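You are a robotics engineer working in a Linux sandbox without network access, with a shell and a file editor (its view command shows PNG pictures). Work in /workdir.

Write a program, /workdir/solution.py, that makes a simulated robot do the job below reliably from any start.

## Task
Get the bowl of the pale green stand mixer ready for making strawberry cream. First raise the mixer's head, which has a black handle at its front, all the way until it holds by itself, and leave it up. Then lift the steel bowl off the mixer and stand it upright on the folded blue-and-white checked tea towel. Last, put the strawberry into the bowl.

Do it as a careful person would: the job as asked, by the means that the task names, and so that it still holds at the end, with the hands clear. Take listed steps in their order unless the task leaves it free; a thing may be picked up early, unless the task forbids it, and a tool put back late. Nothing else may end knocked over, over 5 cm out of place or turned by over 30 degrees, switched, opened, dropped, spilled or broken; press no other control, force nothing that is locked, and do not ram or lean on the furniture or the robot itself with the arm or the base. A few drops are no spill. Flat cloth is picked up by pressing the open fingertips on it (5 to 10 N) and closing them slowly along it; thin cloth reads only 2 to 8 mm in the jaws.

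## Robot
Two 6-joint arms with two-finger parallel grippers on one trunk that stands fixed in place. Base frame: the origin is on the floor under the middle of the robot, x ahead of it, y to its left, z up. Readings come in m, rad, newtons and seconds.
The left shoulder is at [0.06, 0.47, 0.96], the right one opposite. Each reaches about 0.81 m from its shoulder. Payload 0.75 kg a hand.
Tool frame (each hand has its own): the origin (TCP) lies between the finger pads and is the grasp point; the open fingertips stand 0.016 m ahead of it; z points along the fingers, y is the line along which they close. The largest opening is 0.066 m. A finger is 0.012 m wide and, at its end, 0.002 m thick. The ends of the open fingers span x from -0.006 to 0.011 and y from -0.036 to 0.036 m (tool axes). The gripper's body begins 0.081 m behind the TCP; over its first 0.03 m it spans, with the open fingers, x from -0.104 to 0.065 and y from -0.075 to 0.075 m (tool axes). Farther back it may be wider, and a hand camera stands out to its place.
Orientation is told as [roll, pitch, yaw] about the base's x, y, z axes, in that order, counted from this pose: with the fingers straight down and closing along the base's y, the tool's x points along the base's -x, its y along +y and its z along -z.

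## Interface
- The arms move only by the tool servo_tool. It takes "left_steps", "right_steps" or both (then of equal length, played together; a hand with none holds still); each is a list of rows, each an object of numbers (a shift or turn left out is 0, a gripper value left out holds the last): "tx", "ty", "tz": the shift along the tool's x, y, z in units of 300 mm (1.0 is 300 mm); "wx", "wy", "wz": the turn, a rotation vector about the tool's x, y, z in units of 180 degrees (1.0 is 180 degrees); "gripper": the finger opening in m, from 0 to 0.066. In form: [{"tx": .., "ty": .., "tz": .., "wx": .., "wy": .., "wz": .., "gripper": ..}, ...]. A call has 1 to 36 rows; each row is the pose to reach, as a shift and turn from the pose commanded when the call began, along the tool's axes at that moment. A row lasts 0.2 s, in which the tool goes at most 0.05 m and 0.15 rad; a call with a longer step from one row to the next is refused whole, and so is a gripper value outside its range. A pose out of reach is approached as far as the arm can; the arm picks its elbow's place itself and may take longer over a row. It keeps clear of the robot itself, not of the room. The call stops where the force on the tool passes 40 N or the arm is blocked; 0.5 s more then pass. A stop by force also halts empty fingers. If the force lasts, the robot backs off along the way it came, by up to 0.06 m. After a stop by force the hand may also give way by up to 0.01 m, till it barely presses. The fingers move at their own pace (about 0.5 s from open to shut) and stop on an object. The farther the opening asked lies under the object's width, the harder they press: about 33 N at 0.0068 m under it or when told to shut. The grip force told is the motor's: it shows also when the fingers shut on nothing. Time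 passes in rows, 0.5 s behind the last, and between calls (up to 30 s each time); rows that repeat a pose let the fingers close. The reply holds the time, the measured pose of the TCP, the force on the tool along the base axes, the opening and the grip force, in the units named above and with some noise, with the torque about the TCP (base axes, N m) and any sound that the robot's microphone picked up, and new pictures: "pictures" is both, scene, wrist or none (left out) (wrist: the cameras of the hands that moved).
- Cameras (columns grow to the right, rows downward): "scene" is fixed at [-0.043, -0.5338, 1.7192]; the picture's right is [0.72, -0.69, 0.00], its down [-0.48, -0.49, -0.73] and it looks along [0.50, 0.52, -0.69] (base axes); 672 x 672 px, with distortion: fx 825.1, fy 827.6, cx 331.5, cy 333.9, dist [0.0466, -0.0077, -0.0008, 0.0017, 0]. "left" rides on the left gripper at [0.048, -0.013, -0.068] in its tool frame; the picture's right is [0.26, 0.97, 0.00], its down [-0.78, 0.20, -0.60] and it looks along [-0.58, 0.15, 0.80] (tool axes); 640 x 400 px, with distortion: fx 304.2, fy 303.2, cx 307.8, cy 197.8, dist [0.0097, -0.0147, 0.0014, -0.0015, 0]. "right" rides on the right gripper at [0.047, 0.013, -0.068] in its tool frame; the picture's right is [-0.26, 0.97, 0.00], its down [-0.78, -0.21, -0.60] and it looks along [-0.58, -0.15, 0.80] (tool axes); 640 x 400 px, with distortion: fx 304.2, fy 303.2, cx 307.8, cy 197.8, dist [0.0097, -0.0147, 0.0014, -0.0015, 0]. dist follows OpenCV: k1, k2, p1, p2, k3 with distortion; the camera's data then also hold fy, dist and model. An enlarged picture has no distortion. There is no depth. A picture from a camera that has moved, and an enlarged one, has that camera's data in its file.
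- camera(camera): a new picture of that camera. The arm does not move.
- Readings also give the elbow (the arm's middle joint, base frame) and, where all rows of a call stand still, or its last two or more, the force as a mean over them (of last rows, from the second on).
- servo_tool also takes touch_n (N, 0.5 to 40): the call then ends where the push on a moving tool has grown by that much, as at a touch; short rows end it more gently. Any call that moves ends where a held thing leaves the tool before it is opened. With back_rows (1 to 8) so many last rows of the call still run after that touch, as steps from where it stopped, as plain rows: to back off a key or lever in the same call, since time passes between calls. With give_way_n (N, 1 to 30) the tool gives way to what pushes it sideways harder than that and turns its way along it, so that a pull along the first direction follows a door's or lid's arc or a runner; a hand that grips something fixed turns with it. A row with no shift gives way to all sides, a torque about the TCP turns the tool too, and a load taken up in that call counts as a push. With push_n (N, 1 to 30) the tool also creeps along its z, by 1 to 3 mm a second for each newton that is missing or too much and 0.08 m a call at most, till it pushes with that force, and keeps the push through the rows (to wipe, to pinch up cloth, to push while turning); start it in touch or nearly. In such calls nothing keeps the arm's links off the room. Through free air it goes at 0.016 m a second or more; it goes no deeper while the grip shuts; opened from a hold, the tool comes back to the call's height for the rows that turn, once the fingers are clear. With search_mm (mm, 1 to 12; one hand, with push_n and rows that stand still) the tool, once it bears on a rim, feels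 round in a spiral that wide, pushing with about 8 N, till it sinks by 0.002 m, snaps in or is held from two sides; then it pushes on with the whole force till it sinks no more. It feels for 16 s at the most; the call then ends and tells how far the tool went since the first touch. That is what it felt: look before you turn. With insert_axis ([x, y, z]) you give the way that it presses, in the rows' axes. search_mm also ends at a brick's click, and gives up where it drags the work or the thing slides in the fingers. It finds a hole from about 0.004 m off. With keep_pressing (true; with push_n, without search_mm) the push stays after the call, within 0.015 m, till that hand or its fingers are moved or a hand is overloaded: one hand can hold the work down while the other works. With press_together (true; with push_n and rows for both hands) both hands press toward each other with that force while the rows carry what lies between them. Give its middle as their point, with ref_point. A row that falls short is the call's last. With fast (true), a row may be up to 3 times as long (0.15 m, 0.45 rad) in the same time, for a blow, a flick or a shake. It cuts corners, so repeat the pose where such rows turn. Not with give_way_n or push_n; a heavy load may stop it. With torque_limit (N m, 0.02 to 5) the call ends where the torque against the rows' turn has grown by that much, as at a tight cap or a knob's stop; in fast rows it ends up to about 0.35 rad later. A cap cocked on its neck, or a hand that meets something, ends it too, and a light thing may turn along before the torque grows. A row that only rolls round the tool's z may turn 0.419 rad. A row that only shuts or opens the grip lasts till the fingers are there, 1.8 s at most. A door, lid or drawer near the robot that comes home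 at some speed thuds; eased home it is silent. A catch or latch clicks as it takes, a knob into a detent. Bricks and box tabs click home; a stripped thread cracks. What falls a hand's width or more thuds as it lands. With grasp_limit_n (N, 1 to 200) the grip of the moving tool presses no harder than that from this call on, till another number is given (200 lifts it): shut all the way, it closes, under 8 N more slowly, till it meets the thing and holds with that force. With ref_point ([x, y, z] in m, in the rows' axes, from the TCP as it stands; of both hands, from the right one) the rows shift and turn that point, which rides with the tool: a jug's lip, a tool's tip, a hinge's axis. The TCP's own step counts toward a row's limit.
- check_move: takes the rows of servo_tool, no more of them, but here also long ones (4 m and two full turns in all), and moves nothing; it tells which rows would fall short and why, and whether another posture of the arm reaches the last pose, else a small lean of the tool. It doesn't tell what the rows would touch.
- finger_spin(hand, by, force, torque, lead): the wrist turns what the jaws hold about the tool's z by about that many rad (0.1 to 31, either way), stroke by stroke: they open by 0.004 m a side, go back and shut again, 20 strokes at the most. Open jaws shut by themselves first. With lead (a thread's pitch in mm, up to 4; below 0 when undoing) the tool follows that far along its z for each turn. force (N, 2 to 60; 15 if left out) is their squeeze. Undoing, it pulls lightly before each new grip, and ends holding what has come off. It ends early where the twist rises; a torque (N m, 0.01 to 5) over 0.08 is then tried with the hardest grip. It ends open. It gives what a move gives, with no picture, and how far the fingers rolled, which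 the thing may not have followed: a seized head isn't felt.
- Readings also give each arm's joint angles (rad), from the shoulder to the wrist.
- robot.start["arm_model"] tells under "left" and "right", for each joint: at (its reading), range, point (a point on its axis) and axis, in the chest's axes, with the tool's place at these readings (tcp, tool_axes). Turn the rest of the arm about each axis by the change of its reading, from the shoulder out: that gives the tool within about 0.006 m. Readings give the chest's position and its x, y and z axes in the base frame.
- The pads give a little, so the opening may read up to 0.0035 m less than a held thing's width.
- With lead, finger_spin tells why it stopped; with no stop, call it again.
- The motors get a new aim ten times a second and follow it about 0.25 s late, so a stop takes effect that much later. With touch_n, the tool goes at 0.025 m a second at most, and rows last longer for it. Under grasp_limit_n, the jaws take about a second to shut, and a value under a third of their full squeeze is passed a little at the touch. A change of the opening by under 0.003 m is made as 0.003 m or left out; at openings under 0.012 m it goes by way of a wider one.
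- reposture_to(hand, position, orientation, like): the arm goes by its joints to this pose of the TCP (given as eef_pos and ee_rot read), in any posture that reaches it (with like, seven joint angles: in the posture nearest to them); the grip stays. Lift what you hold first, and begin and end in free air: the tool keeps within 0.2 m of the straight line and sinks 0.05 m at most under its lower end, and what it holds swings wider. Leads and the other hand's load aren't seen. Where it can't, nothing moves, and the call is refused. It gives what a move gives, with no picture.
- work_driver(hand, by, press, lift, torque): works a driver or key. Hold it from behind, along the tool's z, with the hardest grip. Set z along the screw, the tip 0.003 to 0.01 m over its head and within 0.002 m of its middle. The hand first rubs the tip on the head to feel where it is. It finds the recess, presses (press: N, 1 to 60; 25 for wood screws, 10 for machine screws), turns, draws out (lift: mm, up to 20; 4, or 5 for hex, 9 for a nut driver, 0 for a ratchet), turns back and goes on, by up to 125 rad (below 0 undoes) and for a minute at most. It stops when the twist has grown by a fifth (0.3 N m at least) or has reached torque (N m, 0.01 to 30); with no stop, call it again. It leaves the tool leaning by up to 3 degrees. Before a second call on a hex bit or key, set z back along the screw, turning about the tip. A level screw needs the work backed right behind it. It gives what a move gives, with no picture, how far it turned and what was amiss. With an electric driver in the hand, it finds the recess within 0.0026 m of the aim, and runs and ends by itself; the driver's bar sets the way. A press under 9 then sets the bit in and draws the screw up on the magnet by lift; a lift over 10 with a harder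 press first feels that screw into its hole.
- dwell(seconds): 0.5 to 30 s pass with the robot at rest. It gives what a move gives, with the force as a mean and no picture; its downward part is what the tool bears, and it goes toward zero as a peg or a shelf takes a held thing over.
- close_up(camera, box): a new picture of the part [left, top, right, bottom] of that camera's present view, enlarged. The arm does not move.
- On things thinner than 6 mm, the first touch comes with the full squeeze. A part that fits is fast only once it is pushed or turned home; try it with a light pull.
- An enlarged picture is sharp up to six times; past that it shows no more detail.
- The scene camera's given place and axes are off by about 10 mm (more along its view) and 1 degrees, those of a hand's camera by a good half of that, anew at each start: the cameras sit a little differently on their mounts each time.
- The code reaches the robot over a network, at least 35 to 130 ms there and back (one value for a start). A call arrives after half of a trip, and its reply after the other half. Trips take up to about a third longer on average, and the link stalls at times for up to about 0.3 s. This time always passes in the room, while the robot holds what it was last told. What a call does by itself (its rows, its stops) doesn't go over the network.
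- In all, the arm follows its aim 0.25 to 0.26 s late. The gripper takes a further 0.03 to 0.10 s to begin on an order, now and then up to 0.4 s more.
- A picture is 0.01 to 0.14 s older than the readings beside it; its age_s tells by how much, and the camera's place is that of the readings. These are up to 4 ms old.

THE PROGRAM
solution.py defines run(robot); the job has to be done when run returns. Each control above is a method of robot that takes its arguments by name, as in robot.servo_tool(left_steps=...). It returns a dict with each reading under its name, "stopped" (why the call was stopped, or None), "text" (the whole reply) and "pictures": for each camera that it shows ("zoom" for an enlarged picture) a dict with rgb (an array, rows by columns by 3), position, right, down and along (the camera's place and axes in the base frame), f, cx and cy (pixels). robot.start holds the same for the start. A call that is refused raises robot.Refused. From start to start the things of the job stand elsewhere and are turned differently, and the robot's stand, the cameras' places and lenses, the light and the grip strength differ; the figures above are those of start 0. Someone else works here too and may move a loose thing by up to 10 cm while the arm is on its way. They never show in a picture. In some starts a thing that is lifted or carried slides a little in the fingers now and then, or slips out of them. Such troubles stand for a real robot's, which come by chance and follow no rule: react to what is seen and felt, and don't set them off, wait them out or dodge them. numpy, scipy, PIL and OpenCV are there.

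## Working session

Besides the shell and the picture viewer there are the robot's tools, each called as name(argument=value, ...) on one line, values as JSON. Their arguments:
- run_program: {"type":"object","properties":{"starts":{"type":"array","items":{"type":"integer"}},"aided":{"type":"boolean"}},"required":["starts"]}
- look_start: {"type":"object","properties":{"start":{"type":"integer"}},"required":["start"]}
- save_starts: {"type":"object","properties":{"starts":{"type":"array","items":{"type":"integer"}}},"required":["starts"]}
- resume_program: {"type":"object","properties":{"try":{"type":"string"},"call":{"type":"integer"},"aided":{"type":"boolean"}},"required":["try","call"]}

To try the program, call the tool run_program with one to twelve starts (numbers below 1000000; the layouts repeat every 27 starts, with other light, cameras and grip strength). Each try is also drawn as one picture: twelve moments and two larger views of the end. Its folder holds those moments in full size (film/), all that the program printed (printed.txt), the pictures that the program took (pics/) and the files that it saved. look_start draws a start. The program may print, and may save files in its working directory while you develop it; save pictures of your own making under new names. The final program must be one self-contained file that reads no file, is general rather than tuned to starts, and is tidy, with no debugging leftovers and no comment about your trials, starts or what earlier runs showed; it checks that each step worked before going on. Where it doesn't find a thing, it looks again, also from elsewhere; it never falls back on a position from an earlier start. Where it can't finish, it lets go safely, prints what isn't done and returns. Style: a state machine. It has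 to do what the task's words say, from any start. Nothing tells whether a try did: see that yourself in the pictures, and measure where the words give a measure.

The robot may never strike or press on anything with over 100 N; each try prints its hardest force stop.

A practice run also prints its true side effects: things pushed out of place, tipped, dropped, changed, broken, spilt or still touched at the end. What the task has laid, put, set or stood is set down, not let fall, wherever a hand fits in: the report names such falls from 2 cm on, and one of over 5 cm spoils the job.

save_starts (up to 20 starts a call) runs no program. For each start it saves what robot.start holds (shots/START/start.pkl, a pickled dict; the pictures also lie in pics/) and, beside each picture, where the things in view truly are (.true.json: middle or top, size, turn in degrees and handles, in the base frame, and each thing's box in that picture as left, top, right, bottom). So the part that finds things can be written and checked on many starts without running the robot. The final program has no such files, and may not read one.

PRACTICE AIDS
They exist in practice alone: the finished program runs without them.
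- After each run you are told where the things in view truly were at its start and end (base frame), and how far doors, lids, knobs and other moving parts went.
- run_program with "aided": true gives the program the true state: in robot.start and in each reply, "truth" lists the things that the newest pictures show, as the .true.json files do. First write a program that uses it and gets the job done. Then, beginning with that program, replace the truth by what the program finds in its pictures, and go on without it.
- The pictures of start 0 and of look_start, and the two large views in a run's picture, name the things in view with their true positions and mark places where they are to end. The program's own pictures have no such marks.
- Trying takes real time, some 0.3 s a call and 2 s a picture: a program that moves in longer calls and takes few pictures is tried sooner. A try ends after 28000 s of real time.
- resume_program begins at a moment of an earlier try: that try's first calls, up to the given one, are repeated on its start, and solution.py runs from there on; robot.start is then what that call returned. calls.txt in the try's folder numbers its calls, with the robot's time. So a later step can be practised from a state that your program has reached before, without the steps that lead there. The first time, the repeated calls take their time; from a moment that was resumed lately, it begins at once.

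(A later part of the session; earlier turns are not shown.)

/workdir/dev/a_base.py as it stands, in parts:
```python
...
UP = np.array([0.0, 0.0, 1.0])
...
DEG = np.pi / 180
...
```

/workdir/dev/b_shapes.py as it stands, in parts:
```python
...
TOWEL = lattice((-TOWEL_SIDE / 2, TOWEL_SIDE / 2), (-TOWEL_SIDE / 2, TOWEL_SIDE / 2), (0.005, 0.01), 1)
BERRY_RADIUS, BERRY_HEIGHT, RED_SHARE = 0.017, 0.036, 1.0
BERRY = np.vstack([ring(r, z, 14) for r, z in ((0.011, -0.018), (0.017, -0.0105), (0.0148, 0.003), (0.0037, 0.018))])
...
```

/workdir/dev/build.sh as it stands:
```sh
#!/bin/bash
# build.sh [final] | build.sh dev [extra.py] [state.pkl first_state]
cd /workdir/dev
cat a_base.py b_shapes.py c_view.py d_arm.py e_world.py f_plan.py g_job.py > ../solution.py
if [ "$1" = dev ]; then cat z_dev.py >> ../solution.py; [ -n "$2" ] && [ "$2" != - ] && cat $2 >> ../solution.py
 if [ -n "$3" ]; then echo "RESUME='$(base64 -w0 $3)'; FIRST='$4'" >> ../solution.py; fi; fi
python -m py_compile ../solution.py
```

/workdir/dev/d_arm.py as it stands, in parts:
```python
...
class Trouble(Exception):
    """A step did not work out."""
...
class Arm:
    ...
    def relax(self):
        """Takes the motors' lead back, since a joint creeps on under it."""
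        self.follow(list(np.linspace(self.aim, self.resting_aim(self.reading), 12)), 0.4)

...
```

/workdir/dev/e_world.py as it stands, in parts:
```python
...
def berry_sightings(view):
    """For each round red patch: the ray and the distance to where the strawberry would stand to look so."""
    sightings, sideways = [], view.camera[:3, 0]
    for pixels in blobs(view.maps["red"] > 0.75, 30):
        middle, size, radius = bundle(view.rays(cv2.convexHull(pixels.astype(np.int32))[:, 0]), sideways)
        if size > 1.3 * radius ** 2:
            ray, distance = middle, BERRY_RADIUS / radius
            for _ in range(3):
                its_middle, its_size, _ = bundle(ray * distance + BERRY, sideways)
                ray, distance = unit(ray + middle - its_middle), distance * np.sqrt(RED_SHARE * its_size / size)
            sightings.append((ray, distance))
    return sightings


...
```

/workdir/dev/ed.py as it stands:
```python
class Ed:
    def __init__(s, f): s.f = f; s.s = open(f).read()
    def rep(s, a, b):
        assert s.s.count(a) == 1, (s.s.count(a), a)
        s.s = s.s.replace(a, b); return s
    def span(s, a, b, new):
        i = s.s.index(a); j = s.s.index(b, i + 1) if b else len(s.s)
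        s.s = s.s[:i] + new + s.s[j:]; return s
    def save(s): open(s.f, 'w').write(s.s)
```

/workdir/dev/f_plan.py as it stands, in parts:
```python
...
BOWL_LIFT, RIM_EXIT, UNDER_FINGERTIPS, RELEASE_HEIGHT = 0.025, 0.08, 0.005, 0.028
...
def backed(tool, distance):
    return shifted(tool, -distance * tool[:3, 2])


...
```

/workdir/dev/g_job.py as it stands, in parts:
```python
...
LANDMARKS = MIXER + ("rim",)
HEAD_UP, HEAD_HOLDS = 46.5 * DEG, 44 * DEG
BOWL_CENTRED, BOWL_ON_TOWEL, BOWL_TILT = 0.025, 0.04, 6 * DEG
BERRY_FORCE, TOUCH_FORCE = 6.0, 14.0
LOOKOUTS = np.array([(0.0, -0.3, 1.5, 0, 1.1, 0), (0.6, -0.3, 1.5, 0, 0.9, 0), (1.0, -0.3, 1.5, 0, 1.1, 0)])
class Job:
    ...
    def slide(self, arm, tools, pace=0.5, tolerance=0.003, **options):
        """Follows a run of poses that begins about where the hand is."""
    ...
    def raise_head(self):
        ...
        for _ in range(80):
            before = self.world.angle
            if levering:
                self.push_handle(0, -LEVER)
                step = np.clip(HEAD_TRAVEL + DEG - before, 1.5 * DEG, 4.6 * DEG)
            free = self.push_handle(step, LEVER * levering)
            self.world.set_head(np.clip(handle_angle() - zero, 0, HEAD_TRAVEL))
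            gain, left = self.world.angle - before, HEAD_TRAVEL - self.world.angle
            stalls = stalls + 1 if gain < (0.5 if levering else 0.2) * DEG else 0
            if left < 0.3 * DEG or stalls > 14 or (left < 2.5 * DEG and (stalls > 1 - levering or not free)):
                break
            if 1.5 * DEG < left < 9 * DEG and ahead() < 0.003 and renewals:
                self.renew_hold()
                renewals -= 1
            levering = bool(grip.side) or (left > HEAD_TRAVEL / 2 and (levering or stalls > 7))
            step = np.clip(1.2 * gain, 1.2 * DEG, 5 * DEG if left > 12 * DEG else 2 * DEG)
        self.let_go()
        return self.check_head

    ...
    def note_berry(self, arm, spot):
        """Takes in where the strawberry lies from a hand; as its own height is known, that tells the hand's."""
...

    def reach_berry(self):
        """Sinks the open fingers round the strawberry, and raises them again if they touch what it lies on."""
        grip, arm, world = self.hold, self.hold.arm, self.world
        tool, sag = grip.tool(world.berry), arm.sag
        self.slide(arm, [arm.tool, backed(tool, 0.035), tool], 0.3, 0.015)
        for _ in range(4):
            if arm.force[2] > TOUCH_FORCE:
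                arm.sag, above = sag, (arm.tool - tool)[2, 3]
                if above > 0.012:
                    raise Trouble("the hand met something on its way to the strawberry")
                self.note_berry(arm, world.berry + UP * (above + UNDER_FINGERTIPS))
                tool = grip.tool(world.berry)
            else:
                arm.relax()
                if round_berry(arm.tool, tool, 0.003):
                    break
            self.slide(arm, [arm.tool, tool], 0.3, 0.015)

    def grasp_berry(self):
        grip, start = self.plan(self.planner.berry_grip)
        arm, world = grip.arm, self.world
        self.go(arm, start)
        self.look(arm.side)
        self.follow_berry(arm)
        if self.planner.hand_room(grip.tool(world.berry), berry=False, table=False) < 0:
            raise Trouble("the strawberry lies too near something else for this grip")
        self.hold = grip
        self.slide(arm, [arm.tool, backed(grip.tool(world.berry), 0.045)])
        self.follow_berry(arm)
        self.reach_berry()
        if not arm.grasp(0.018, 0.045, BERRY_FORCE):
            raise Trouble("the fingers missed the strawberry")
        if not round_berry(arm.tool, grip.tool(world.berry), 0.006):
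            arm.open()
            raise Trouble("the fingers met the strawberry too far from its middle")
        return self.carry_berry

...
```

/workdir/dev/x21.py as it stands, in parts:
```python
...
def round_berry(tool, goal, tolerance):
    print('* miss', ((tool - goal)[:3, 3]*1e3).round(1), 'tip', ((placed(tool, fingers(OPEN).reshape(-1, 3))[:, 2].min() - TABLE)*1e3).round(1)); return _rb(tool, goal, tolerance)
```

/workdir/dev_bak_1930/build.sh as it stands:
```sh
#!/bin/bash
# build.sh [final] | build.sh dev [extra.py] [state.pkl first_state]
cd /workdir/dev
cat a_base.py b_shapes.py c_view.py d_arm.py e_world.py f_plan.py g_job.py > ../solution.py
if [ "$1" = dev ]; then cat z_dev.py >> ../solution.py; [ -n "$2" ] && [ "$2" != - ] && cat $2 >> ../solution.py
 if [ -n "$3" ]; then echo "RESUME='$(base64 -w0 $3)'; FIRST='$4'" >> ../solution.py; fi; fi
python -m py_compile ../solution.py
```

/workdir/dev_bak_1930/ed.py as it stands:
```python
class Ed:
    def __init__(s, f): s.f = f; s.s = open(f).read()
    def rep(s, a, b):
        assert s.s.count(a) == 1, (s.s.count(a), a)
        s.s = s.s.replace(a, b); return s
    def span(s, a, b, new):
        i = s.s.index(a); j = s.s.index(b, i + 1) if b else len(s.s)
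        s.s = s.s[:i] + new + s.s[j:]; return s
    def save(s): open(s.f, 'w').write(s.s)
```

```bash
cd /workdir/dev; python - <<'E'
from ed import Ed
Ed('b_shapes.py').rep("BERRY_RADIUS, BERRY_HEIGHT, RED_SHARE = 0.017, 0.036, 1.0","BERRY_RADIUS, BERRY_HEIGHT, RED_SHARE = 0.017, 0.036, 0.96").save()
Ed('e_world.py').rep('''    """For each round red patch: the ray and the distance to where the strawberry would stand to look so."""
''','''    """For each round red patch: the ray and the distance to where the strawberry would stand to look so.

    The patch is a little smaller than the strawberry's outline, whose edge blurs into what lies behind it.
    """
''').save()
Ed('g_job.py').span('    def reach_berry','    def grasp_berry','''    def reach_berry(self):
        """Sinks the open fingers round the strawberry, and raises them again if they touch what it lies on."""
        grip, arm, world = self.hold, self.hold.arm, self.world
        tool, sag = grip.tool(world.berry), arm.sag
        way = [backed(tool, 0.035), tool]
        for _ in range(5):
            self.slide(arm, [arm.tool] + way, 0.3, 0.015)
            if arm.force[2] > TOUCH_FORCE:
                arm.sag, above = sag, (arm.tool - tool)[2, 3]
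                if above > 0.012:
                    raise Trouble("the hand met something on its way to the strawberry")
                self.note_berry(arm, world.berry + UP * (above + UNDER_FINGERTIPS))
                tool = grip.tool(world.berry)
                self.slide(arm, [arm.tool, tool], 0.3, 0.015)
            arm.relax()
            if round_berry(arm.tool, tool, 0.003):
                return
            way = [tool]

''').rep("BERRY_FORCE, TOUCH_FORCE = 6.0, 14.0","BERRY_FORCE, TOUCH_FORCE = 6.0, 13.0").rep("HEAD_UP, HEAD_HOLDS = 46.5 * DEG, 44 * DEG","HEAD_UP, HEAD_HOLDS = 47.8 * DEG, 44 * DEG").save()
E
echo "STOP_AT='check_bowl'" > x22.py; ls ../runs/069_start227/state_0[3-4]*; ./build.sh dev x22.py ../runs/069_start227/state_043_check_head.pkl check_head
```

```text
../runs/069_start227/state_043_check_head.pkl
../runs/069_start227/state_044_check_bowl.pkl
../runs/069_start227/state_046_grasp_bowl.pkl
```

resume_program(try="069_start227", call=43, aided=true)

```text
start 227: the program ran to its end; ended at 310 s after 50 calls; force stops 7, the hardest at 40 N; side effects: none; picture: runs/070_start227/film.png
truly, at the start (base frame, m): stand mixer head middle [0.708, -0.056, 1.036], turned to -0.0 degrees (shut 0.0, open 50.0); mixer bowl middle [0.663, -0.126, 0.866], turned -45.0 degrees; folded tea towel middle [0.58, 0.127, 0.758], turned -45.0 degrees; hulled strawberry middle [0.421, -0.133, 0.768], turned -112.0 degrees
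truly, at the end (base frame, m): stand mixer head middle [0.767, 0.004, 1.111], turned to 49.5 degrees (shut 0.0, open 50.0); mixer bowl middle [0.664, -0.126, 0.866], turned -45.0 degrees; folded tea towel middle [0.58, 0.127, 0.758], turned -45.0 degrees; hulled strawberry middle [0.421, -0.133, 0.768], turned -112.0 degrees; stand mixer beater middle [0.647, -0.116, 1.072], turned to 0.1 degrees (shut 0.0, open 180.0); stand mixer middle [0.7, -0.064, 0.862], turned -45.0 degrees
truly, parts that move: stand mixer head turns from 0 (shut) to 50 (open) degrees: -0 at the start, -0 to 49.5 on the way, 49.5 at the end; stand mixer beater turns from 0 (shut) to 180 (open) degrees: 0 at the start, 0 to 0.1 on the way, 0.1 at the end
```

```bash
cd /workdir; cut -c1-190 runs/070_start227/log.txt | head -70
```

```text
== check_head call 43 cpu 1 head 46.8 bowl [ 205    0 -116] tilt 0 yaw 0 foot 0.79 towel [  86 -220 -224] strawberry [ 382 -148 -214]
  look#44 scene True rim:75/79 foot:28/32 shift [-0.1  0.7  0.1] [-0. -0. -0.] |z| 0.1 mixer err [ 7.  7. -2.  3.]
* find_head 46.5
== grasp_handle call 44 cpu 2 head 46.8 bowl [ 205    0 -116] tilt 0 yaw 0 foot 0.79 towel [  86 -220 -224] strawberry [ 382 -148 -214]
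   #45 t=139 r rows=13 F=[-0.2, -1.4, -10.8] w=0.066 g=0.1 p [358 -14 299] q [ 0.55  0.07  1.17 -0.19  0.72 -2.34]
  look#46 right True head:90/154 handle:36/40 foot:6/11 rim:35/39 shift [ 0.4 -0.4 -1.2] [-0.1 -0.1 -0.1] |z| 0.7 mixer err [ 7.  7. -1.  4.]
   #47 t=143 r rows=14 F=[2.5, 0.7, 5.9] w=0.066 g=0.1 p [258 -28 238] q [ 0.57  0.36  1.44  0.   -0.55 -1.5 ]
  look#48 right True head:10/28 handle:35/36 foot:0/0 rim:0/0 shift [1.  3.1 0.9] [ 0.   0.1 -0.6] |z| 1.1 mixer err [ 7.  7. -1.  5.]
   #49 t=145 r rows=6 F=[-18.5, -13.9, -5.3] w=0.066 g=0.1 p [214 -18 248] q [ 0.57  0.51  1.15 -0.02 -0.41 -1.48]
  look#50 right True head:8/23 handle:33/36 foot:0/0 rim:0/0 shift [ 0.2 -0.1 -0.1] [ 0.  0. -0.] |z| 0.2 mixer err [ 7.  7. -1.  6.]
   #51 t=146 r rows=3 F=[-15.4, -11.1, -3.1] w=0.0401 g=0.1 p [214 -19 249] q [ 0.57  0.51  1.14 -0.01 -0.41 -1.5 ]
   #52 t=150 r rows=15 F=[3.8, 3.4, 7.6] w=0.0401 g=0.1 p [202 -14 256] q [ 0.57  0.57  1.04  0.01 -0.37 -1.5 ]
   #53 t=158 r rows=36 F=[-4.8, -4.1, -9.4] w=0.0401 g=0.0 p [189 -11 258] q [ 0.56  0.63  0.92 -0.02 -0.29 -1.48]
   #54 t=166 r rows=36 F=[-1.1, -1.4, -8.7] w=0.0401 g=0.1 p [176 -10 260] q [ 0.56  0.68  0.78 -0.08 -0.17 -1.42]
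   #55 t=171 r rows=24 F=[-5.5, -4.0, 1.8] w=0.0401 g=0.1 p [173  -9 262] q [ 0.56  0.72  0.75 -0.04 -0.22 -1.45]
   #56 t=173 r rows=3 F=[-4.5, -4.1, 0.1] w=0.0108 g=28.9 p [171  -8 257] q [ 0.57  0.73  0.75 -0.02 -0.22 -1.46]
== raise_head call 56 cpu 3 head 46.8 bowl [ 205    0 -116] tilt 0 yaw 0 foot 0.79 towel [  86 -220 -224] strawberry [ 382 -148 -214]
   #57 t=179 r rows=36 F=[-12.3, -9.9, -5.4] w=0.0108 g=28.7 ['stopped in row 31: FORCE'] p [166  -7 259] q [ 0.57  0.76  0.67  0.04 -0.17 -1.52]
from 46.5
* let go head 47.8 bowl [ 205    0 -116] tilt 0 yaw 0 foot 0.79 towel [  86 -220 -224] strawberry [ 382 -148 -214]
   #58 t=181 r rows=3 F=[2.2, 1.3, 1.8] w=0.0238 g=0.1 p [166  -7 259] q [ 0.57  0.76  0.67  0.04 -0.17 -1.51]
   #59 t=189 r rows=36 F=[7.5, 6.1, -4.8] w=0.0238 g=0.0 p [174 -10 258] q [ 0.57  0.71  0.78  0.01 -0.26 -1.51]
   #60 t=197 r rows=36 F=[6.2, 3.5, -6.0] w=0.0238 g=0.0 p [185 -12 255] q [ 0.57  0.64  0.89  0.02 -0.26 -1.52]
   #61 t=205 r rows=36 F=[10.8, 7.1, 3.3] w=0.0238 g=0.0 p [196 -15 252] q [ 0.57  0.57  1.    0.02 -0.27 -1.52]
   #62 t=209 r rows=19 F=[20.3, 12.0, 3.0] w=0.0238 g=0.0 p [249 -24 249] q [ 0.57  0.39  1.36  0.03 -0.52 -1.53]
   #63 t=211 r rows=3 F=[0.9, -0.5, 0.3] w=0.066 g=0.1 p [249 -24 250] q [ 0.57  0.39  1.35  0.03 -0.52 -1.53]
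== check_head call 63 cpu 3 head 47.8 bowl [ 205    0 -116] tilt 0 yaw 0 foot 0.79 towel [  86 -220 -224] strawberry [ 382 -148 -214]
  look#64 scene True rim:76/79 foot:28/32 shift [-0.1  0.5  0.2] [-0. -0. -0.] |z| 0.1 mixer err [ 7.  8. -1.  6.]
* find_head 47.5
== grasp_handle call 64 cpu 4 head 47.8 bowl [ 205    0 -116] tilt 0 yaw 0 foot 0.79 towel [  86 -220 -224] strawberry [ 382 -148 -214]
   #65 t=215 r rows=13 F=[1.5, 0.4, -9.6] w=0.066 g=0.0 p [357 -14 299] q [ 0.55  0.08  1.16 -0.18  0.72 -2.34]
  look#66 right True head:87/164 handle:37/40 foot:5/12 rim:31/39 shift [ 0.5 -0.5 -0.9] [-0.1 -0.1  0. ] |z| 0.5 mixer err [ 7.  8. -1.  6.]
   #67 t=219 r rows=14 F=[3.1, 1.0, 7.6] w=0.066 g=0.0 p [249 -28 239] q [ 0.57  0.38  1.38 -0.   -0.49 -1.5 ]
  look#68 right True head:12/31 handle:34/35 foot:0/0 rim:0/0 shift [0.4 0.1 0.7] [ 0.   0.1 -0. ] |z| 0.3 mixer err [ 7.  8. -1.  6.]
   #69 t=221 r rows=6 F=[-21.4, -12.8, -6.5] w=0.066 g=0.2 p [211 -19 254] q [ 0.57  0.52  1.1  -0.01 -0.35 -1.49]
  look#70 right True head:6/22 handle:32/36 foot:0/0 rim:0/0 shift [ 0.2  0.2 -0.3] [ 0. -0. -0.] |z| 0.2 mixer err [ 7.  8. -1.  6.]
   #71 t=223 r rows=3 F=[-12.0, -8.7, -0.5] w=0.0401 g=0.1 p [211 -19 254] q [ 0.57  0.52  1.1  -0.01 -0.35 -1.49]
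   #72 t=229 r rows=27 F=[-9.6, -5.1, 1.3] w=0.0401 g=0.1 p [196 -15 254] q [ 0.57  0.59  0.99  0.01 -0.31 -1.51]
   #73 t=231 r rows=5 F=[0.0, -0.9, -9.3] w=0.0401 g=0.0 p [198 -15 259] q [ 0.57  0.58  0.99  0.02 -0.3  -1.53]
   #74 t=238 r rows=36 F=[-0.6, -1.6, -8.3] w=0.0401 g=0.0 p [184 -12 264] q [ 0.57  0.64  0.83 -0.04 -0.13 -1.46]
   #75 t=246 r rows=36 F=[-3.7, -4.6, -2.1] w=0.0408 g=2.1 ['stopped in row 36: FORCE'] p [176  -8 272] q [ 0.57  0.7   0.71 -0.03 -0.14 -1.46]
   #76 t=249 r rows=28 F=[-4.9, -5.6, -3.2] w=0.0432 g=2.6 ['stopped in row 9: FORCE'] p [175  -8 273] q [ 0.56  0.71  0.7  -0.05 -0.12 -1.43]
   #77 t=251 r rows=27 F=[-5.0, -4.0, -2.2] w=0.0449 g=1.9 ['stopped in row 7: FORCE'] p [175  -8 276] q [ 0.57  0.71  0.68  0.   -0.1  -1.48]
   #78 t=256 r rows=21 F=[6.0, 4.4, 7.9] w=0.0475 g=0.0 p [169 -10 271] q [ 0.57  0.75  0.65 -0.02 -0.14 -1.48]
   #79 t=257 r rows=3 F=[5.1, 4.9, 8.2] w=0.0475 g=0.1 p [169  -8 269] q [ 0.57  0.75  0.66  0.02 -0.17 -1.53]
   #80 t=258 r rows=3 F=[7.0, 4.9, 7.1] w=0.0108 g=29.1 p [166  -8 261] q [ 0.57  0.76  0.66  0.02 -0.17 -1.51]
== raise_head call 80 cpu 5 head 48.5 bowl [ 205    0 -116] tilt 0 yaw 0 foot 0.79 towel [  86 -220 -224] strawberry [ 382 -148 -214]
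   #81 t=266 r rows=36 F=[3.7, 3.6, 7.1] w=0.0108 g=29.5 p [160 -11 263] q [ 0.57  0.8   0.57  0.   -0.1  -1.49]
   #82 t=267 r rows=3 F=[-12.4, -6.5, 1.7] w=0.0108 g=28.9 p [160  -9 262] q [ 0.57  0.82  0.57  0.   -0.16 -1.48]
from 47.5
   #83 t=268 r rows=2 F=[-20.8, -17.8, -5.1] w=0.0108 g=28.9 p [160  -9 262] q [ 0.57  0.82  0.57 -0.06 -0.16 -1.42]
from 48.7
   #84 t=270 r rows=6 F=[-9.5, -8.5, 2.6] w=0.0108 g=29.0 p [160  -9 263] q [ 0.57  0.83  0.57 -0.02 -0.19 -1.45]
from 48.7
* let go head 49.4 bowl [ 205    0 -116] tilt 0 yaw 0 foot 0.79 towel [  86 -220 -224] strawberry [ 382 -148 -214]
   #85 t=271 r rows=2 F=[-1.8, -1.2, -4.1] w=0.0108 g=29.2 p [160 -10 263] q [ 0.57  0.83  0.57 -0.06 -0.19 -1.4 ]
   #86 t=273 r rows=3 F=[-4.1, -4.8, -0.4] w=0.0238 g=0.1 p [160  -9 263] q [ 0.57  0.83  0.57 -0.06 -0.19 -1.4 ]
   #87 t=281 r rows=36 F=[18.9, 14.5, 1.3] w=0.0238 g=0.0 p [168 -13 264] q [ 0.57  0.74  0.69 -0.06 -0.17 -1.43]
   #88 t=289 r rows=36 F=[-1.6, -1.2, -9.3] w=0.0238 g=0.0 p [174 -17 255] q [ 0.58  0.68  0.79 -0.04 -0.17 -1.46]
   #89 t=296 r rows=36 F=[2.3, 2.7, -8.6] w=0.0238 g=0.0 p [186 -20 252] q [ 0.58  0.61  0.91 -0.06 -0.19 -1.44]
   #90 t=304 r rows=36 F=[8.3, 5.1, 3.1] w=0.0238 g=0.1 p [200 -22 250] q [ 0.58  0.55  1.03 -0.02 -0.24 -1.48]
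   #91 t=308 r rows=15 F=[19.6, 13.3, 2.7] w=0.0238 g=0.0 p [242 -31 250] q [ 0.58  0.4   1.32 -0.   -0.47 -1.5 ]
   #92 t=310 r rows=3 F=[-1.0, 0.0, -0.4] w=0.066 g=0.2 p [242 -31 250] q [ 0.58  0.4   1.32 -0.   -0.47 -1.5 ]
== check_head call 92 cpu 5 head 49.5 bowl [ 205    0 -116] tilt 0 yaw 0 foot 0.79 towel [  86 -220 -224] strawberry [ 382 -148 -214]
  look#93 scene True rim:77/80 foot:28/32 shift [-0.1  0.5  0.2] [-0.  0. -0.] |z| 0.1 mixer err [ 7.  8. -1.  6.]
* find_head 49.5
== check_bowl call 93 cpu 6 head 49.5 bowl [ 205    0 -116] tilt 0 yaw 0 foot 0.79 towel [  86 -220 -224] strawberry [ 382 -148 -214]
```

```bash
cd /workdir/dev; python - <<'E'
from ed import Ed
Ed('g_job.py').rep('''            stalls = stalls + 1 if gain < (0.5 if levering else 0.2) * DEG else 0
            if left < 0.3 * DEG or stalls > 14 or (left < 2.5 * DEG and (stalls > 1 - levering or not free)):
''','''            stalls = stalls + 1 if gain < (0.2 if free and not levering else 0.5) * DEG else 0
            if left < 0.3 * DEG or stalls > 14 or (left < 2.5 * DEG and stalls > (1 if free and not levering else 0)):
''').save()
E
./build.sh; cp ../solution.py final_v3.txt; awk 'length>120' ../solution.py | wc -l; wc -l ../solution.py; python -m pyflakes ../solution.py 2>&1 | head; diff final_v2.txt final_v3.txt | grep -c '^[<>]'
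```

```text
0
2104 ../solution.py
python3.13: No module named pyflakes
93
```

run_program(starts=[236,237,238,239,240,241,242,243,244,245,246,255])

```text
start 236: the program ran to its end; ended at 379 s after 120 calls; force stops 7, the hardest at 40 N; side effects: none; picture: runs/071_start236/film.png
truly, at the start (base frame, m): stand mixer head middle [0.708, -0.056, 1.036], turned to -0.0 degrees (shut 0.0, open 50.0); mixer bowl middle [0.663, -0.126, 0.866], turned -45.0 degrees; folded tea towel middle [0.58, 0.127, 0.758], turned -45.0 degrees; hulled strawberry middle [0.385, -0.163, 0.768], turned -78.0 degrees
truly, at the end (base frame, m): stand mixer head middle [0.767, 0.003, 1.111], turned to 49.2 degrees (shut 0.0, open 50.0); mixer bowl middle [0.586, 0.131, 0.842], turned -13.0 degrees; folded tea towel middle [0.58, 0.127, 0.758], turned -45.0 degrees; hulled strawberry middle [0.576, 0.125, 0.791], turned -33.0 degrees
truly, parts that move: stand mixer head turns from 0 (shut) to 50 (open) degrees: -0 at the start, -0 to 49.2 on the way, 49.2 at the end; stand mixer beater turns from 0 (shut) to 180 (open) degrees: 0 at the start, 0 to 0.1 on the way, 0.1 at the end
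Done.

start 237: the program ran to its end; ended at 272 s after 116 calls; force stops 1, the hardest at 40 N; side effects: none; picture: runs/071_start237/film.png
truly, at the start (base frame, m): stand mixer head middle [0.637, -0.056, 1.036], turned to -0.0 degrees (shut 0.0, open 50.0); mixer bowl middle [0.593, -0.126, 0.866], turned -45.0 degrees; folded tea towel middle [0.509, 0.127, 0.758], turned -45.0 degrees; hulled strawberry middle [0.422, -0.005, 0.768], turned 36.0 degrees
truly, at the end (base frame, m): stand mixer head middle [0.697, 0.004, 1.111], turned to 49.6 degrees (shut 0.0, open 50.0); mixer bowl middle [0.536, 0.127, 0.842], turned -5.0 degrees; folded tea towel middle [0.509, 0.127, 0.758], turned -45.0 degrees; hulled strawberry middle [0.521, 0.128, 0.787], turned -47.0 degrees
truly, parts that move: stand mixer head turns from 0 (shut) to 50 (open) degrees: -0 at the start, -0 to 50 on the way, 49.6 at the end; stand mixer beater turns from 0 (shut) to 180 (open) degrees: 0 at the start, 0 to 0 on the way, 0 at the end; stand mixer speed dial turns from 0 (shut) to 120 (open) degrees: 0 at the start, 0 to 0 on the way, 0 at the end
Trouble: the strawberry is not where it was.
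Done.

start 238: the program ran to its end; ended at 400 s after 123 calls; force stops 1, the hardest at 40 N; side effects: none; picture: runs/071_start238/film.png
truly, at the start (base frame, m): stand mixer head middle [0.708, -0.056, 1.036], turned to -0.0 degrees (shut 0.0, open 50.0); mixer bowl middle [0.663, -0.126, 0.866], turned -45.0 degrees; folded tea towel middle [0.58, 0.127, 0.758], turned -45.0 degrees; hulled strawberry middle [0.363, -0.097, 0.768], turned 25.0 degrees
truly, at the end (base frame, m): stand mixer head middle [0.768, 0.005, 1.112], turned to 49.9 degrees (shut 0.0, open 50.0); mixer bowl middle [0.588, 0.124, 0.842], turned -18.0 degrees; folded tea towel middle [0.58, 0.127, 0.758], turned -45.0 degrees; hulled strawberry middle [0.593, 0.113, 0.791], turned 49.0 degrees
truly, parts that move: stand mixer head turns from 0 (shut) to 50 (open) degrees: -0 at the start, -0 to 50 on the way, 49.9 at the end; stand mixer beater turns from 0 (shut) to 180 (open) degrees: 0 at the start, 0 to 0.1 on the way, 0.1 at the end
Done.

start 239: the program ran to its end; ended at 250 s after 109 calls; force stops 2, the hardest at 40 N; side effects: none; picture: runs/071_start239/film.png
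truly, at the start (base frame, m): stand mixer head middle [0.637, -0.056, 1.036], turned to -0.0 degrees (shut 0.0, open 50.0); mixer bowl middle [0.593, -0.126, 0.866], turned -45.0 degrees; folded tea towel middle [0.509, 0.127, 0.758], turned -45.0 degrees; hulled strawberry middle [0.39, 0.009, 0.768], turned 45.0 degrees
truly, at the end (base frame, m): stand mixer head middle [0.697, 0.004, 1.111], turned to 49.8 degrees (shut 0.0, open 50.0); mixer bowl middle [0.545, 0.141, 0.842], turned -21.0 degrees; folded tea towel middle [0.509, 0.127, 0.758], turned -45.0 degrees; hulled strawberry middle [0.553, 0.134, 0.791], turned 29.0 degrees
truly, parts that move: stand mixer head turns from 0 (shut) to 50 (open) degrees: -0 at the start, -0 to 50 on the way, 49.8 at the end; stand mixer beater turns from 0 (shut) to 180 (open) degrees: 0 at the start, 0 to 0 on the way, 0 at the end
Done.

start 240: the program ran to its end; ended at 476 s after 154 calls; force stops 14, the hardest at 40 N; side effects: none; picture: runs/071_start240/film.png
truly, at the start (base frame, m): stand mixer head middle [0.708, -0.056, 1.036], turned to -0.0 degrees (shut 0.0, open 50.0); mixer bowl middle [0.663, -0.126, 0.866], turned -45.0 degrees; folded tea towel middle [0.58, 0.127, 0.758], turned -45.0 degrees; hulled strawberry middle [0.46, -0.136, 0.768], turned -81.0 degrees
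truly, at the end (base frame, m): stand mixer head middle [0.768, 0.004, 1.112], turned to 49.9 degrees (shut 0.0, open 50.0); mixer bowl middle [0.608, 0.105, 0.842], turned -22.0 degrees; folded tea towel middle [0.58, 0.127, 0.758], turned -45.0 degrees; hulled strawberry middle [0.599, 0.095, 0.787], turned -1.0 degrees
truly, parts that move: stand mixer head turns from 0 (shut) to 50 (open) degrees: -0 at the start, -0 to 50 on the way, 49.9 at the end; stand mixer beater turns from 0 (shut) to 180 (open) degrees: 0 at the start, 0 to 0.1 on the way, 0.1 at the end; stand mixer speed dial turns from 0 (shut) to 120 (open) degrees: 0 at the start, 0 to 0 on the way, 0 at the end
Done.

start 241: the program ran to its end; ended at 282 s after 110 calls; force stops 0; side effects: none; picture: runs/071_start241/film.png
truly, at the start (base frame, m): stand mixer head middle [0.637, -0.056, 1.036], turned to -0.0 degrees (shut 0.0, open 50.0); mixer bowl middle [0.593, -0.126, 0.866], turned -45.0 degrees; folded tea towel middle [0.509, 0.127, 0.758], turned -45.0 degrees; hulled strawberry middle [0.267, -0.127, 0.768], turned 60.0 degrees
truly, at the end (base frame, m): stand mixer head middle [0.697, 0.005, 1.112], turned to 49.9 degrees (shut 0.0, open 50.0); mixer bowl middle [0.532, 0.152, 0.842], turned -5.0 degrees; folded tea towel middle [0.509, 0.127, 0.758], turned -45.0 degrees; hulled strawberry middle [0.521, 0.164, 0.787], turned 144.0 degrees
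truly, parts that move: stand mixer head turns from 0 (shut) to 50 (open) degrees: -0 at the start, -0 to 50 on the way, 49.9 at the end; stand mixer beater turns from 0 (shut) to 180 (open) degrees: 0 at the start, 0 to 0 on the way, 0 at the end
Done.

start 242: the program ran to its end; ended at 439 s after 145 calls; force stops 0; side effects: none; picture: runs/071_start242/film.png
truly, at the start (base frame, m): stand mixer head middle [0.708, -0.056, 1.036], turned to -0.0 degrees (shut 0.0, open 50.0); mixer bowl middle [0.663, -0.126, 0.866], turned -45.0 degrees; folded tea towel middle [0.58, 0.127, 0.758], turned -45.0 degrees; hulled strawberry middle [0.358, -0.079, 0.768], turned 48.0 degrees
truly, at the end (base frame, m): stand mixer head middle [0.767, 0.004, 1.111], turned to 49.7 degrees (shut 0.0, open 50.0); mixer bowl middle [0.6, 0.122, 0.842], turned -21.0 degrees; folded tea towel middle [0.58, 0.127, 0.758], turned -45.0 degrees; hulled strawberry middle [0.604, 0.114, 0.791], turned 74.0 degrees
truly, parts that move: stand mixer head turns from 0 (shut) to 50 (open) degrees: -0 at the start, -0 to 49.7 on the way, 49.7 at the end; stand mixer beater turns from 0 (shut) to 180 (open) degrees: 0 at the start, 0 to 0.1 on the way, 0.1 at the end
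Done.

start 243: the program ran to its end; ended at 361 s after 143 calls; force stops 1, the hardest at 40 N; side effects: none; picture: runs/071_start243/film.png
truly, at the start (base frame, m): stand mixer head middle [0.672, -0.02, 1.036], turned to -0.0 degrees (shut 0.0, open 50.0); mixer bowl middle [0.628, -0.091, 0.866], turned -45.0 degrees; folded tea towel middle [0.544, 0.163, 0.758], turned -45.0 degrees; hulled strawberry middle [0.311, -0.115, 0.768], turned -101.0 degrees
truly, at the end (base frame, m): stand mixer head middle [0.731, 0.039, 1.111], turned to 49.2 degrees (shut 0.0, open 50.0); mixer bowl middle [0.565, 0.158, 0.842], turned -21.0 degrees; folded tea towel middle [0.545, 0.163, 0.758], turned -45.0 degrees; hulled strawberry middle [0.569, 0.153, 0.791], turned -41.0 degrees
truly, parts that move: stand mixer head turns from 0 (shut) to 50 (open) degrees: -0 at the start, -0 to 49.2 on the way, 49.2 at the end; stand mixer beater turns from 0 (shut) to 180 (open) degrees: 0 at the start, 0 to 0.1 on the way, 0.1 at the end; stand mixer speed dial turns from 0 (shut) to 120 (open) degrees: 0 at the start, 0 to 0 on the way, 0 at the end
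Done.

start 244: the program ran to its end; ended at 258 s after 112 calls; force stops 4, the hardest at 40 N; side effects: none; picture: runs/071_start244/film.png
truly, at the start (base frame, m): stand mixer head middle [0.64, 0.261, 1.036], turned to -0.0 degrees (shut 0.0, open 50.0); mixer bowl middle [0.658, 0.18, 0.866], turned 0.0 degrees; folded tea towel middle [0.42, 0.3, 0.758], turned 0.0 degrees; hulled strawberry middle [0.474, -0.026, 0.768], turned -145.0 degrees
truly, at the end (base frame, m): stand mixer head middle [0.64, 0.346, 1.112], turned to 49.8 degrees (shut 0.0, open 50.0); mixer bowl middle [0.42, 0.272, 0.842], turned -92.0 degrees; folded tea towel middle [0.42, 0.3, 0.758], turned 0.0 degrees; hulled strawberry middle [0.433, 0.305, 0.791], turned -85.0 degrees
truly, parts that move: stand mixer head turns from 0 (shut) to 50 (open) degrees: -0 at the start, -0 to 49.8 on the way, 49.8 at the end; stand mixer beater turns from 0 (shut) to 180 (open) degrees: 0 at the start, 0 to 0 on the way, 0 at the end
Trouble: the left hand lost its hold.
Trouble: the bowl's rim is not where it was.
Done.

start 245: the program ran to its end; ended at 351 s after 128 calls; force stops 0; side effects: none; picture: runs/071_start245/film.png
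truly, at the start (base frame, m): stand mixer head middle [0.637, -0.127, 1.036], turned to -0.0 degrees (shut 0.0, open 50.0); mixer bowl middle [0.593, -0.197, 0.866], turned -45.0 degrees; folded tea towel middle [0.509, 0.057, 0.758], turned -45.0 degrees; hulled strawberry middle [0.381, -0.081, 0.768], turned 86.0 degrees
truly, at the end (base frame, m): stand mixer head middle [0.696, -0.067, 1.111], turned to 49.3 degrees (shut 0.0, open 50.0); mixer bowl middle [0.537, 0.059, 0.842], turned -16.0 degrees; folded tea towel middle [0.509, 0.057, 0.758], turned -45.0 degrees; hulled strawberry middle [0.538, 0.058, 0.791], turned 121.0 degrees; stand mixer beater middle [0.576, -0.187, 1.072], turned to 0.0 degrees (shut 0.0, open 180.0)
truly, parts that move: stand mixer head turns from 0 (shut) to 50 (open) degrees: -0 at the start, -0 to 49.3 on the way, 49.3 at the end; stand mixer beater turns from 0 (shut) to 180 (open) degrees: 0 at the start, 0 to 0 on the way, 0 at the end
Trouble: the strawberry is not where it was.
Done.

start 246: the program ran to its end; ended at 250 s after 99 calls; force stops 0; side effects: none; picture: runs/071_start246/film.png
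truly, at the start (base frame, m): stand mixer head middle [0.637, -0.056, 1.036], turned to -0.0 degrees (shut 0.0, open 50.0); mixer bowl middle [0.593, -0.126, 0.866], turned -45.0 degrees; folded tea towel middle [0.509, 0.127, 0.758], turned -45.0 degrees; hulled strawberry middle [0.39, -0.134, 0.768], turned 94.0 degrees
truly, at the end (base frame, m): stand mixer head middle [0.697, 0.005, 1.112], turned to 50.0 degrees (shut 0.0, open 50.0); mixer bowl middle [0.548, 0.125, 0.842], turned -19.0 degrees; folded tea towel middle [0.509, 0.127, 0.758], turned -45.0 degrees; hulled strawberry middle [0.552, 0.113, 0.791], turned 115.0 degrees
truly, parts that move: stand mixer head turns from 0 (shut) to 50 (open) degrees: -0 at the start, -0 to 50 on the way, 50 at the end; stand mixer beater turns from 0 (shut) to 180 (open) degrees: 0 at the start, 0 to 0 on the way, 0 at the end
Done.

start 255: the program ran to its end; ended at 346 s after 119 calls; force stops 0; side effects: none; picture: runs/071_start255/film.png
truly, at the start (base frame, m): stand mixer head middle [0.637, -0.127, 1.036], turned to -0.0 degrees (shut 0.0, open 50.0); mixer bowl middle [0.593, -0.197, 0.866], turned -45.0 degrees; folded tea towel middle [0.509, 0.057, 0.758], turned -45.0 degrees; hulled strawberry middle [0.303, -0.169, 0.768], turned -16.0 degrees
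truly, at the end (base frame, m): stand mixer head middle [0.696, -0.067, 1.111], turned to 49.4 degrees (shut 0.0, open 50.0); mixer bowl middle [0.538, 0.053, 0.842], turned -8.0 degrees; folded tea towel middle [0.509, 0.057, 0.758], turned -45.0 degrees; hulled strawberry middle [0.53, 0.051, 0.791], turned 28.0 degrees; stand mixer beater middle [0.577, -0.187, 1.072], turned to 0.0 degrees (shut 0.0, open 180.0)
truly, parts that move: stand mixer head turns from 0 (shut) to 50 (open) degrees: -0 at the start, -0 to 50 on the way, 49.4 at the end; stand mixer beater turns from 0 (shut) to 180 (open) degrees: 0 at the start, 0 to 0 on the way, 0 at the end; stand mixer speed dial turns from 0 (shut) to 120 (open) degrees: 0 at the start, 0 to 0 on the way, 0 at the end
Trouble: the strawberry is not where it was.
Done.
```

View /workdir/runs/071_start244/film.png

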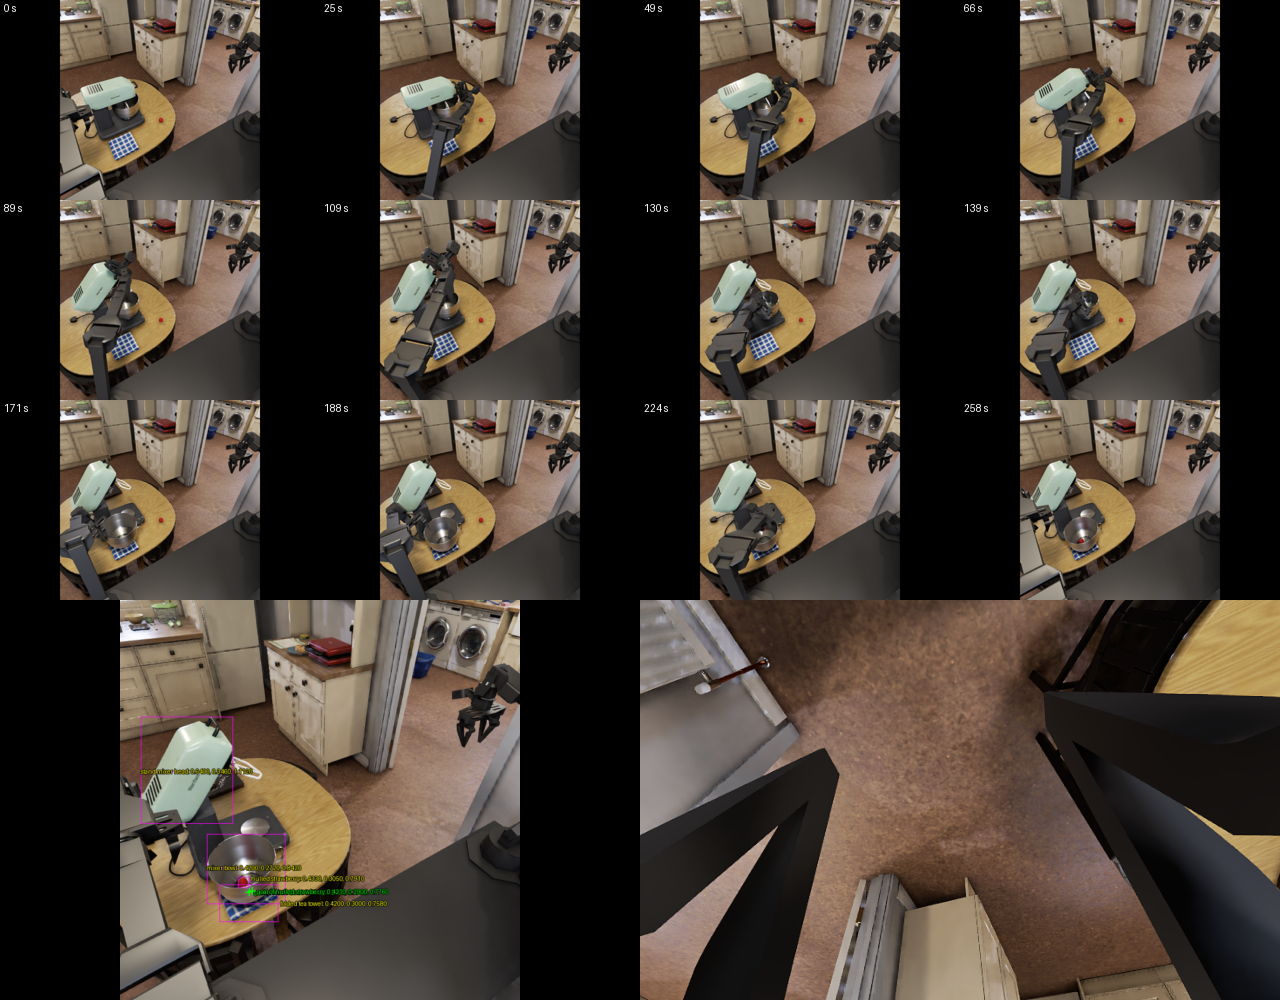

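View /workdir/runs/071_start240/film.png

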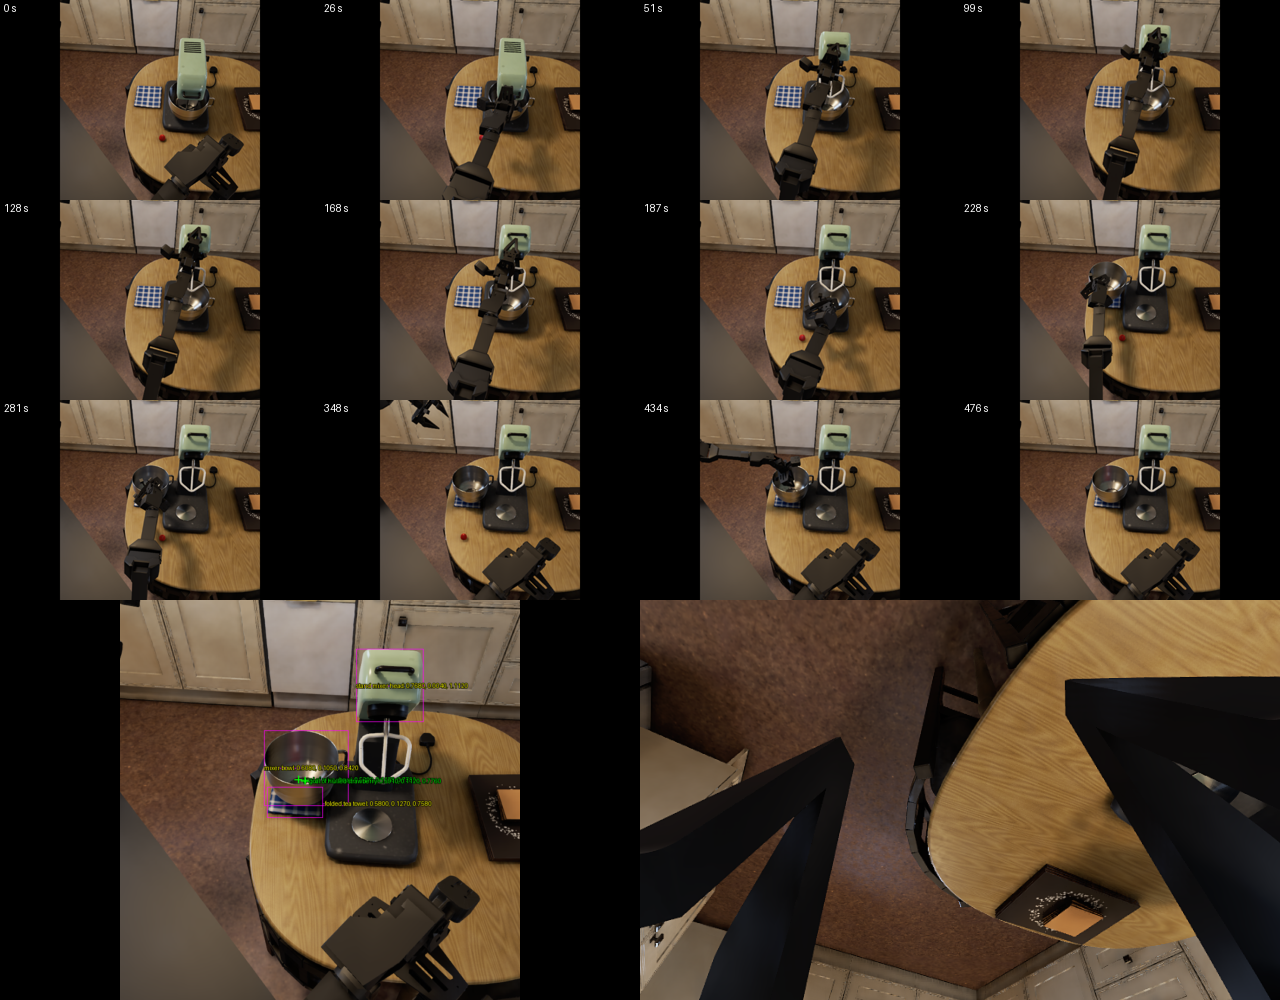

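```bash
cd /workdir; for n in 240 244; do echo "start $n"; awk '{printf "%s:%s%s ", $1, int($2), ($4=="camera"?"c":($4=="servo_tool"?"":"R"))}' runs/071_start$n/calls.txt; echo; done
```

```text
start 240
1:7 2:7c 3:14 4:14c 5:16 6:17 7:17c 8:18 9:20 10:21 11:23 12:25 13:26 14:27 15:28 16:30 17:31 18:32 19:34 20:36 21:38 22:40 23:42 24:44 25:46 26:50 27:58 28:66 29:74 30:75 31:83 32:84 33:92 34:94 35:95 36:96 37:98 38:100 39:103 40:105 41:108 42:110 43:113 44:115 45:118 46:120 47:122 48:124 49:127 50:133 51:141 52:149 53:157 54:165 55:166 56:167 57:167c 58:168c 59:169c 60:177 61:177c 62:185 63:185c 64:187 65:188 66:190 67:192 68:194 69:197 70:200 71:208 72:216 73:224 74:227 75:227c 76:230 77:231 78:232 79:233 80:233 81:234 82:235 83:236 84:237 85:238 86:239 87:240 88:240 89:241 90:243 91:251 92:259 93:267 94:274 95:279 96:281 97:281c 98:282c 99:282c 100:297 101:297c 102:297c 103:299 104:300 105:301 106:303 107:303c 108:305 109:306 110:310 111:313 112:316 113:319 114:321 115:322 116:327 117:328 118:328c 119:340 120:348 121:356 122:364 123:368 124:368c 125:374 126:374c 127:386 128:386c 129:386c 130:388 131:388c 132:390 133:391 134:395 135:399 136:407 137:409 138:409c 139:414 140:416 141:418 142:425 143:433 144:438 145:440 146:448 147:456 148:457 149:457c 150:465 151:473 152:474 153:474c 154:475c 
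start 244
1:6 2:6c 3:13 4:13c 5:15 6:15c 7:16 8:18 9:19 10:20 11:21 12:22 13:24 14:28 15:30 16:34 17:37 18:41 19:43 20:47 21:49 22:52 23:54 24:58 25:60 26:64 27:66 28:69 29:71 30:75 31:77 32:81 33:83 34:85 35:87 36:89 37:91 38:94 39:95 40:96 41:104 42:105 43:107 44:108 45:108c 46:109c 47:109c 48:116 49:116c 50:129 51:129c 52:130c 53:130c 54:131c 55:138 56:138c 57:140 58:141 59:144 60:145 61:150 62:158 63:159 64:163 65:166 66:168 67:171 68:171c 69:173 70:174 71:174 72:175 73:176 74:177 75:178 76:178 77:179 78:180 79:181 80:182 81:185 82:187 83:187c 84:187c 85:188c 86:204 87:205 88:205c 89:205c 90:207 91:208 92:208c 93:210 94:211 95:215 96:219 97:224 98:224c 99:224c 100:227 101:228 102:230 103:234 104:235 105:240 106:240c 107:246 108:246c 109:252 110:252c 111:252c 112:258 
```

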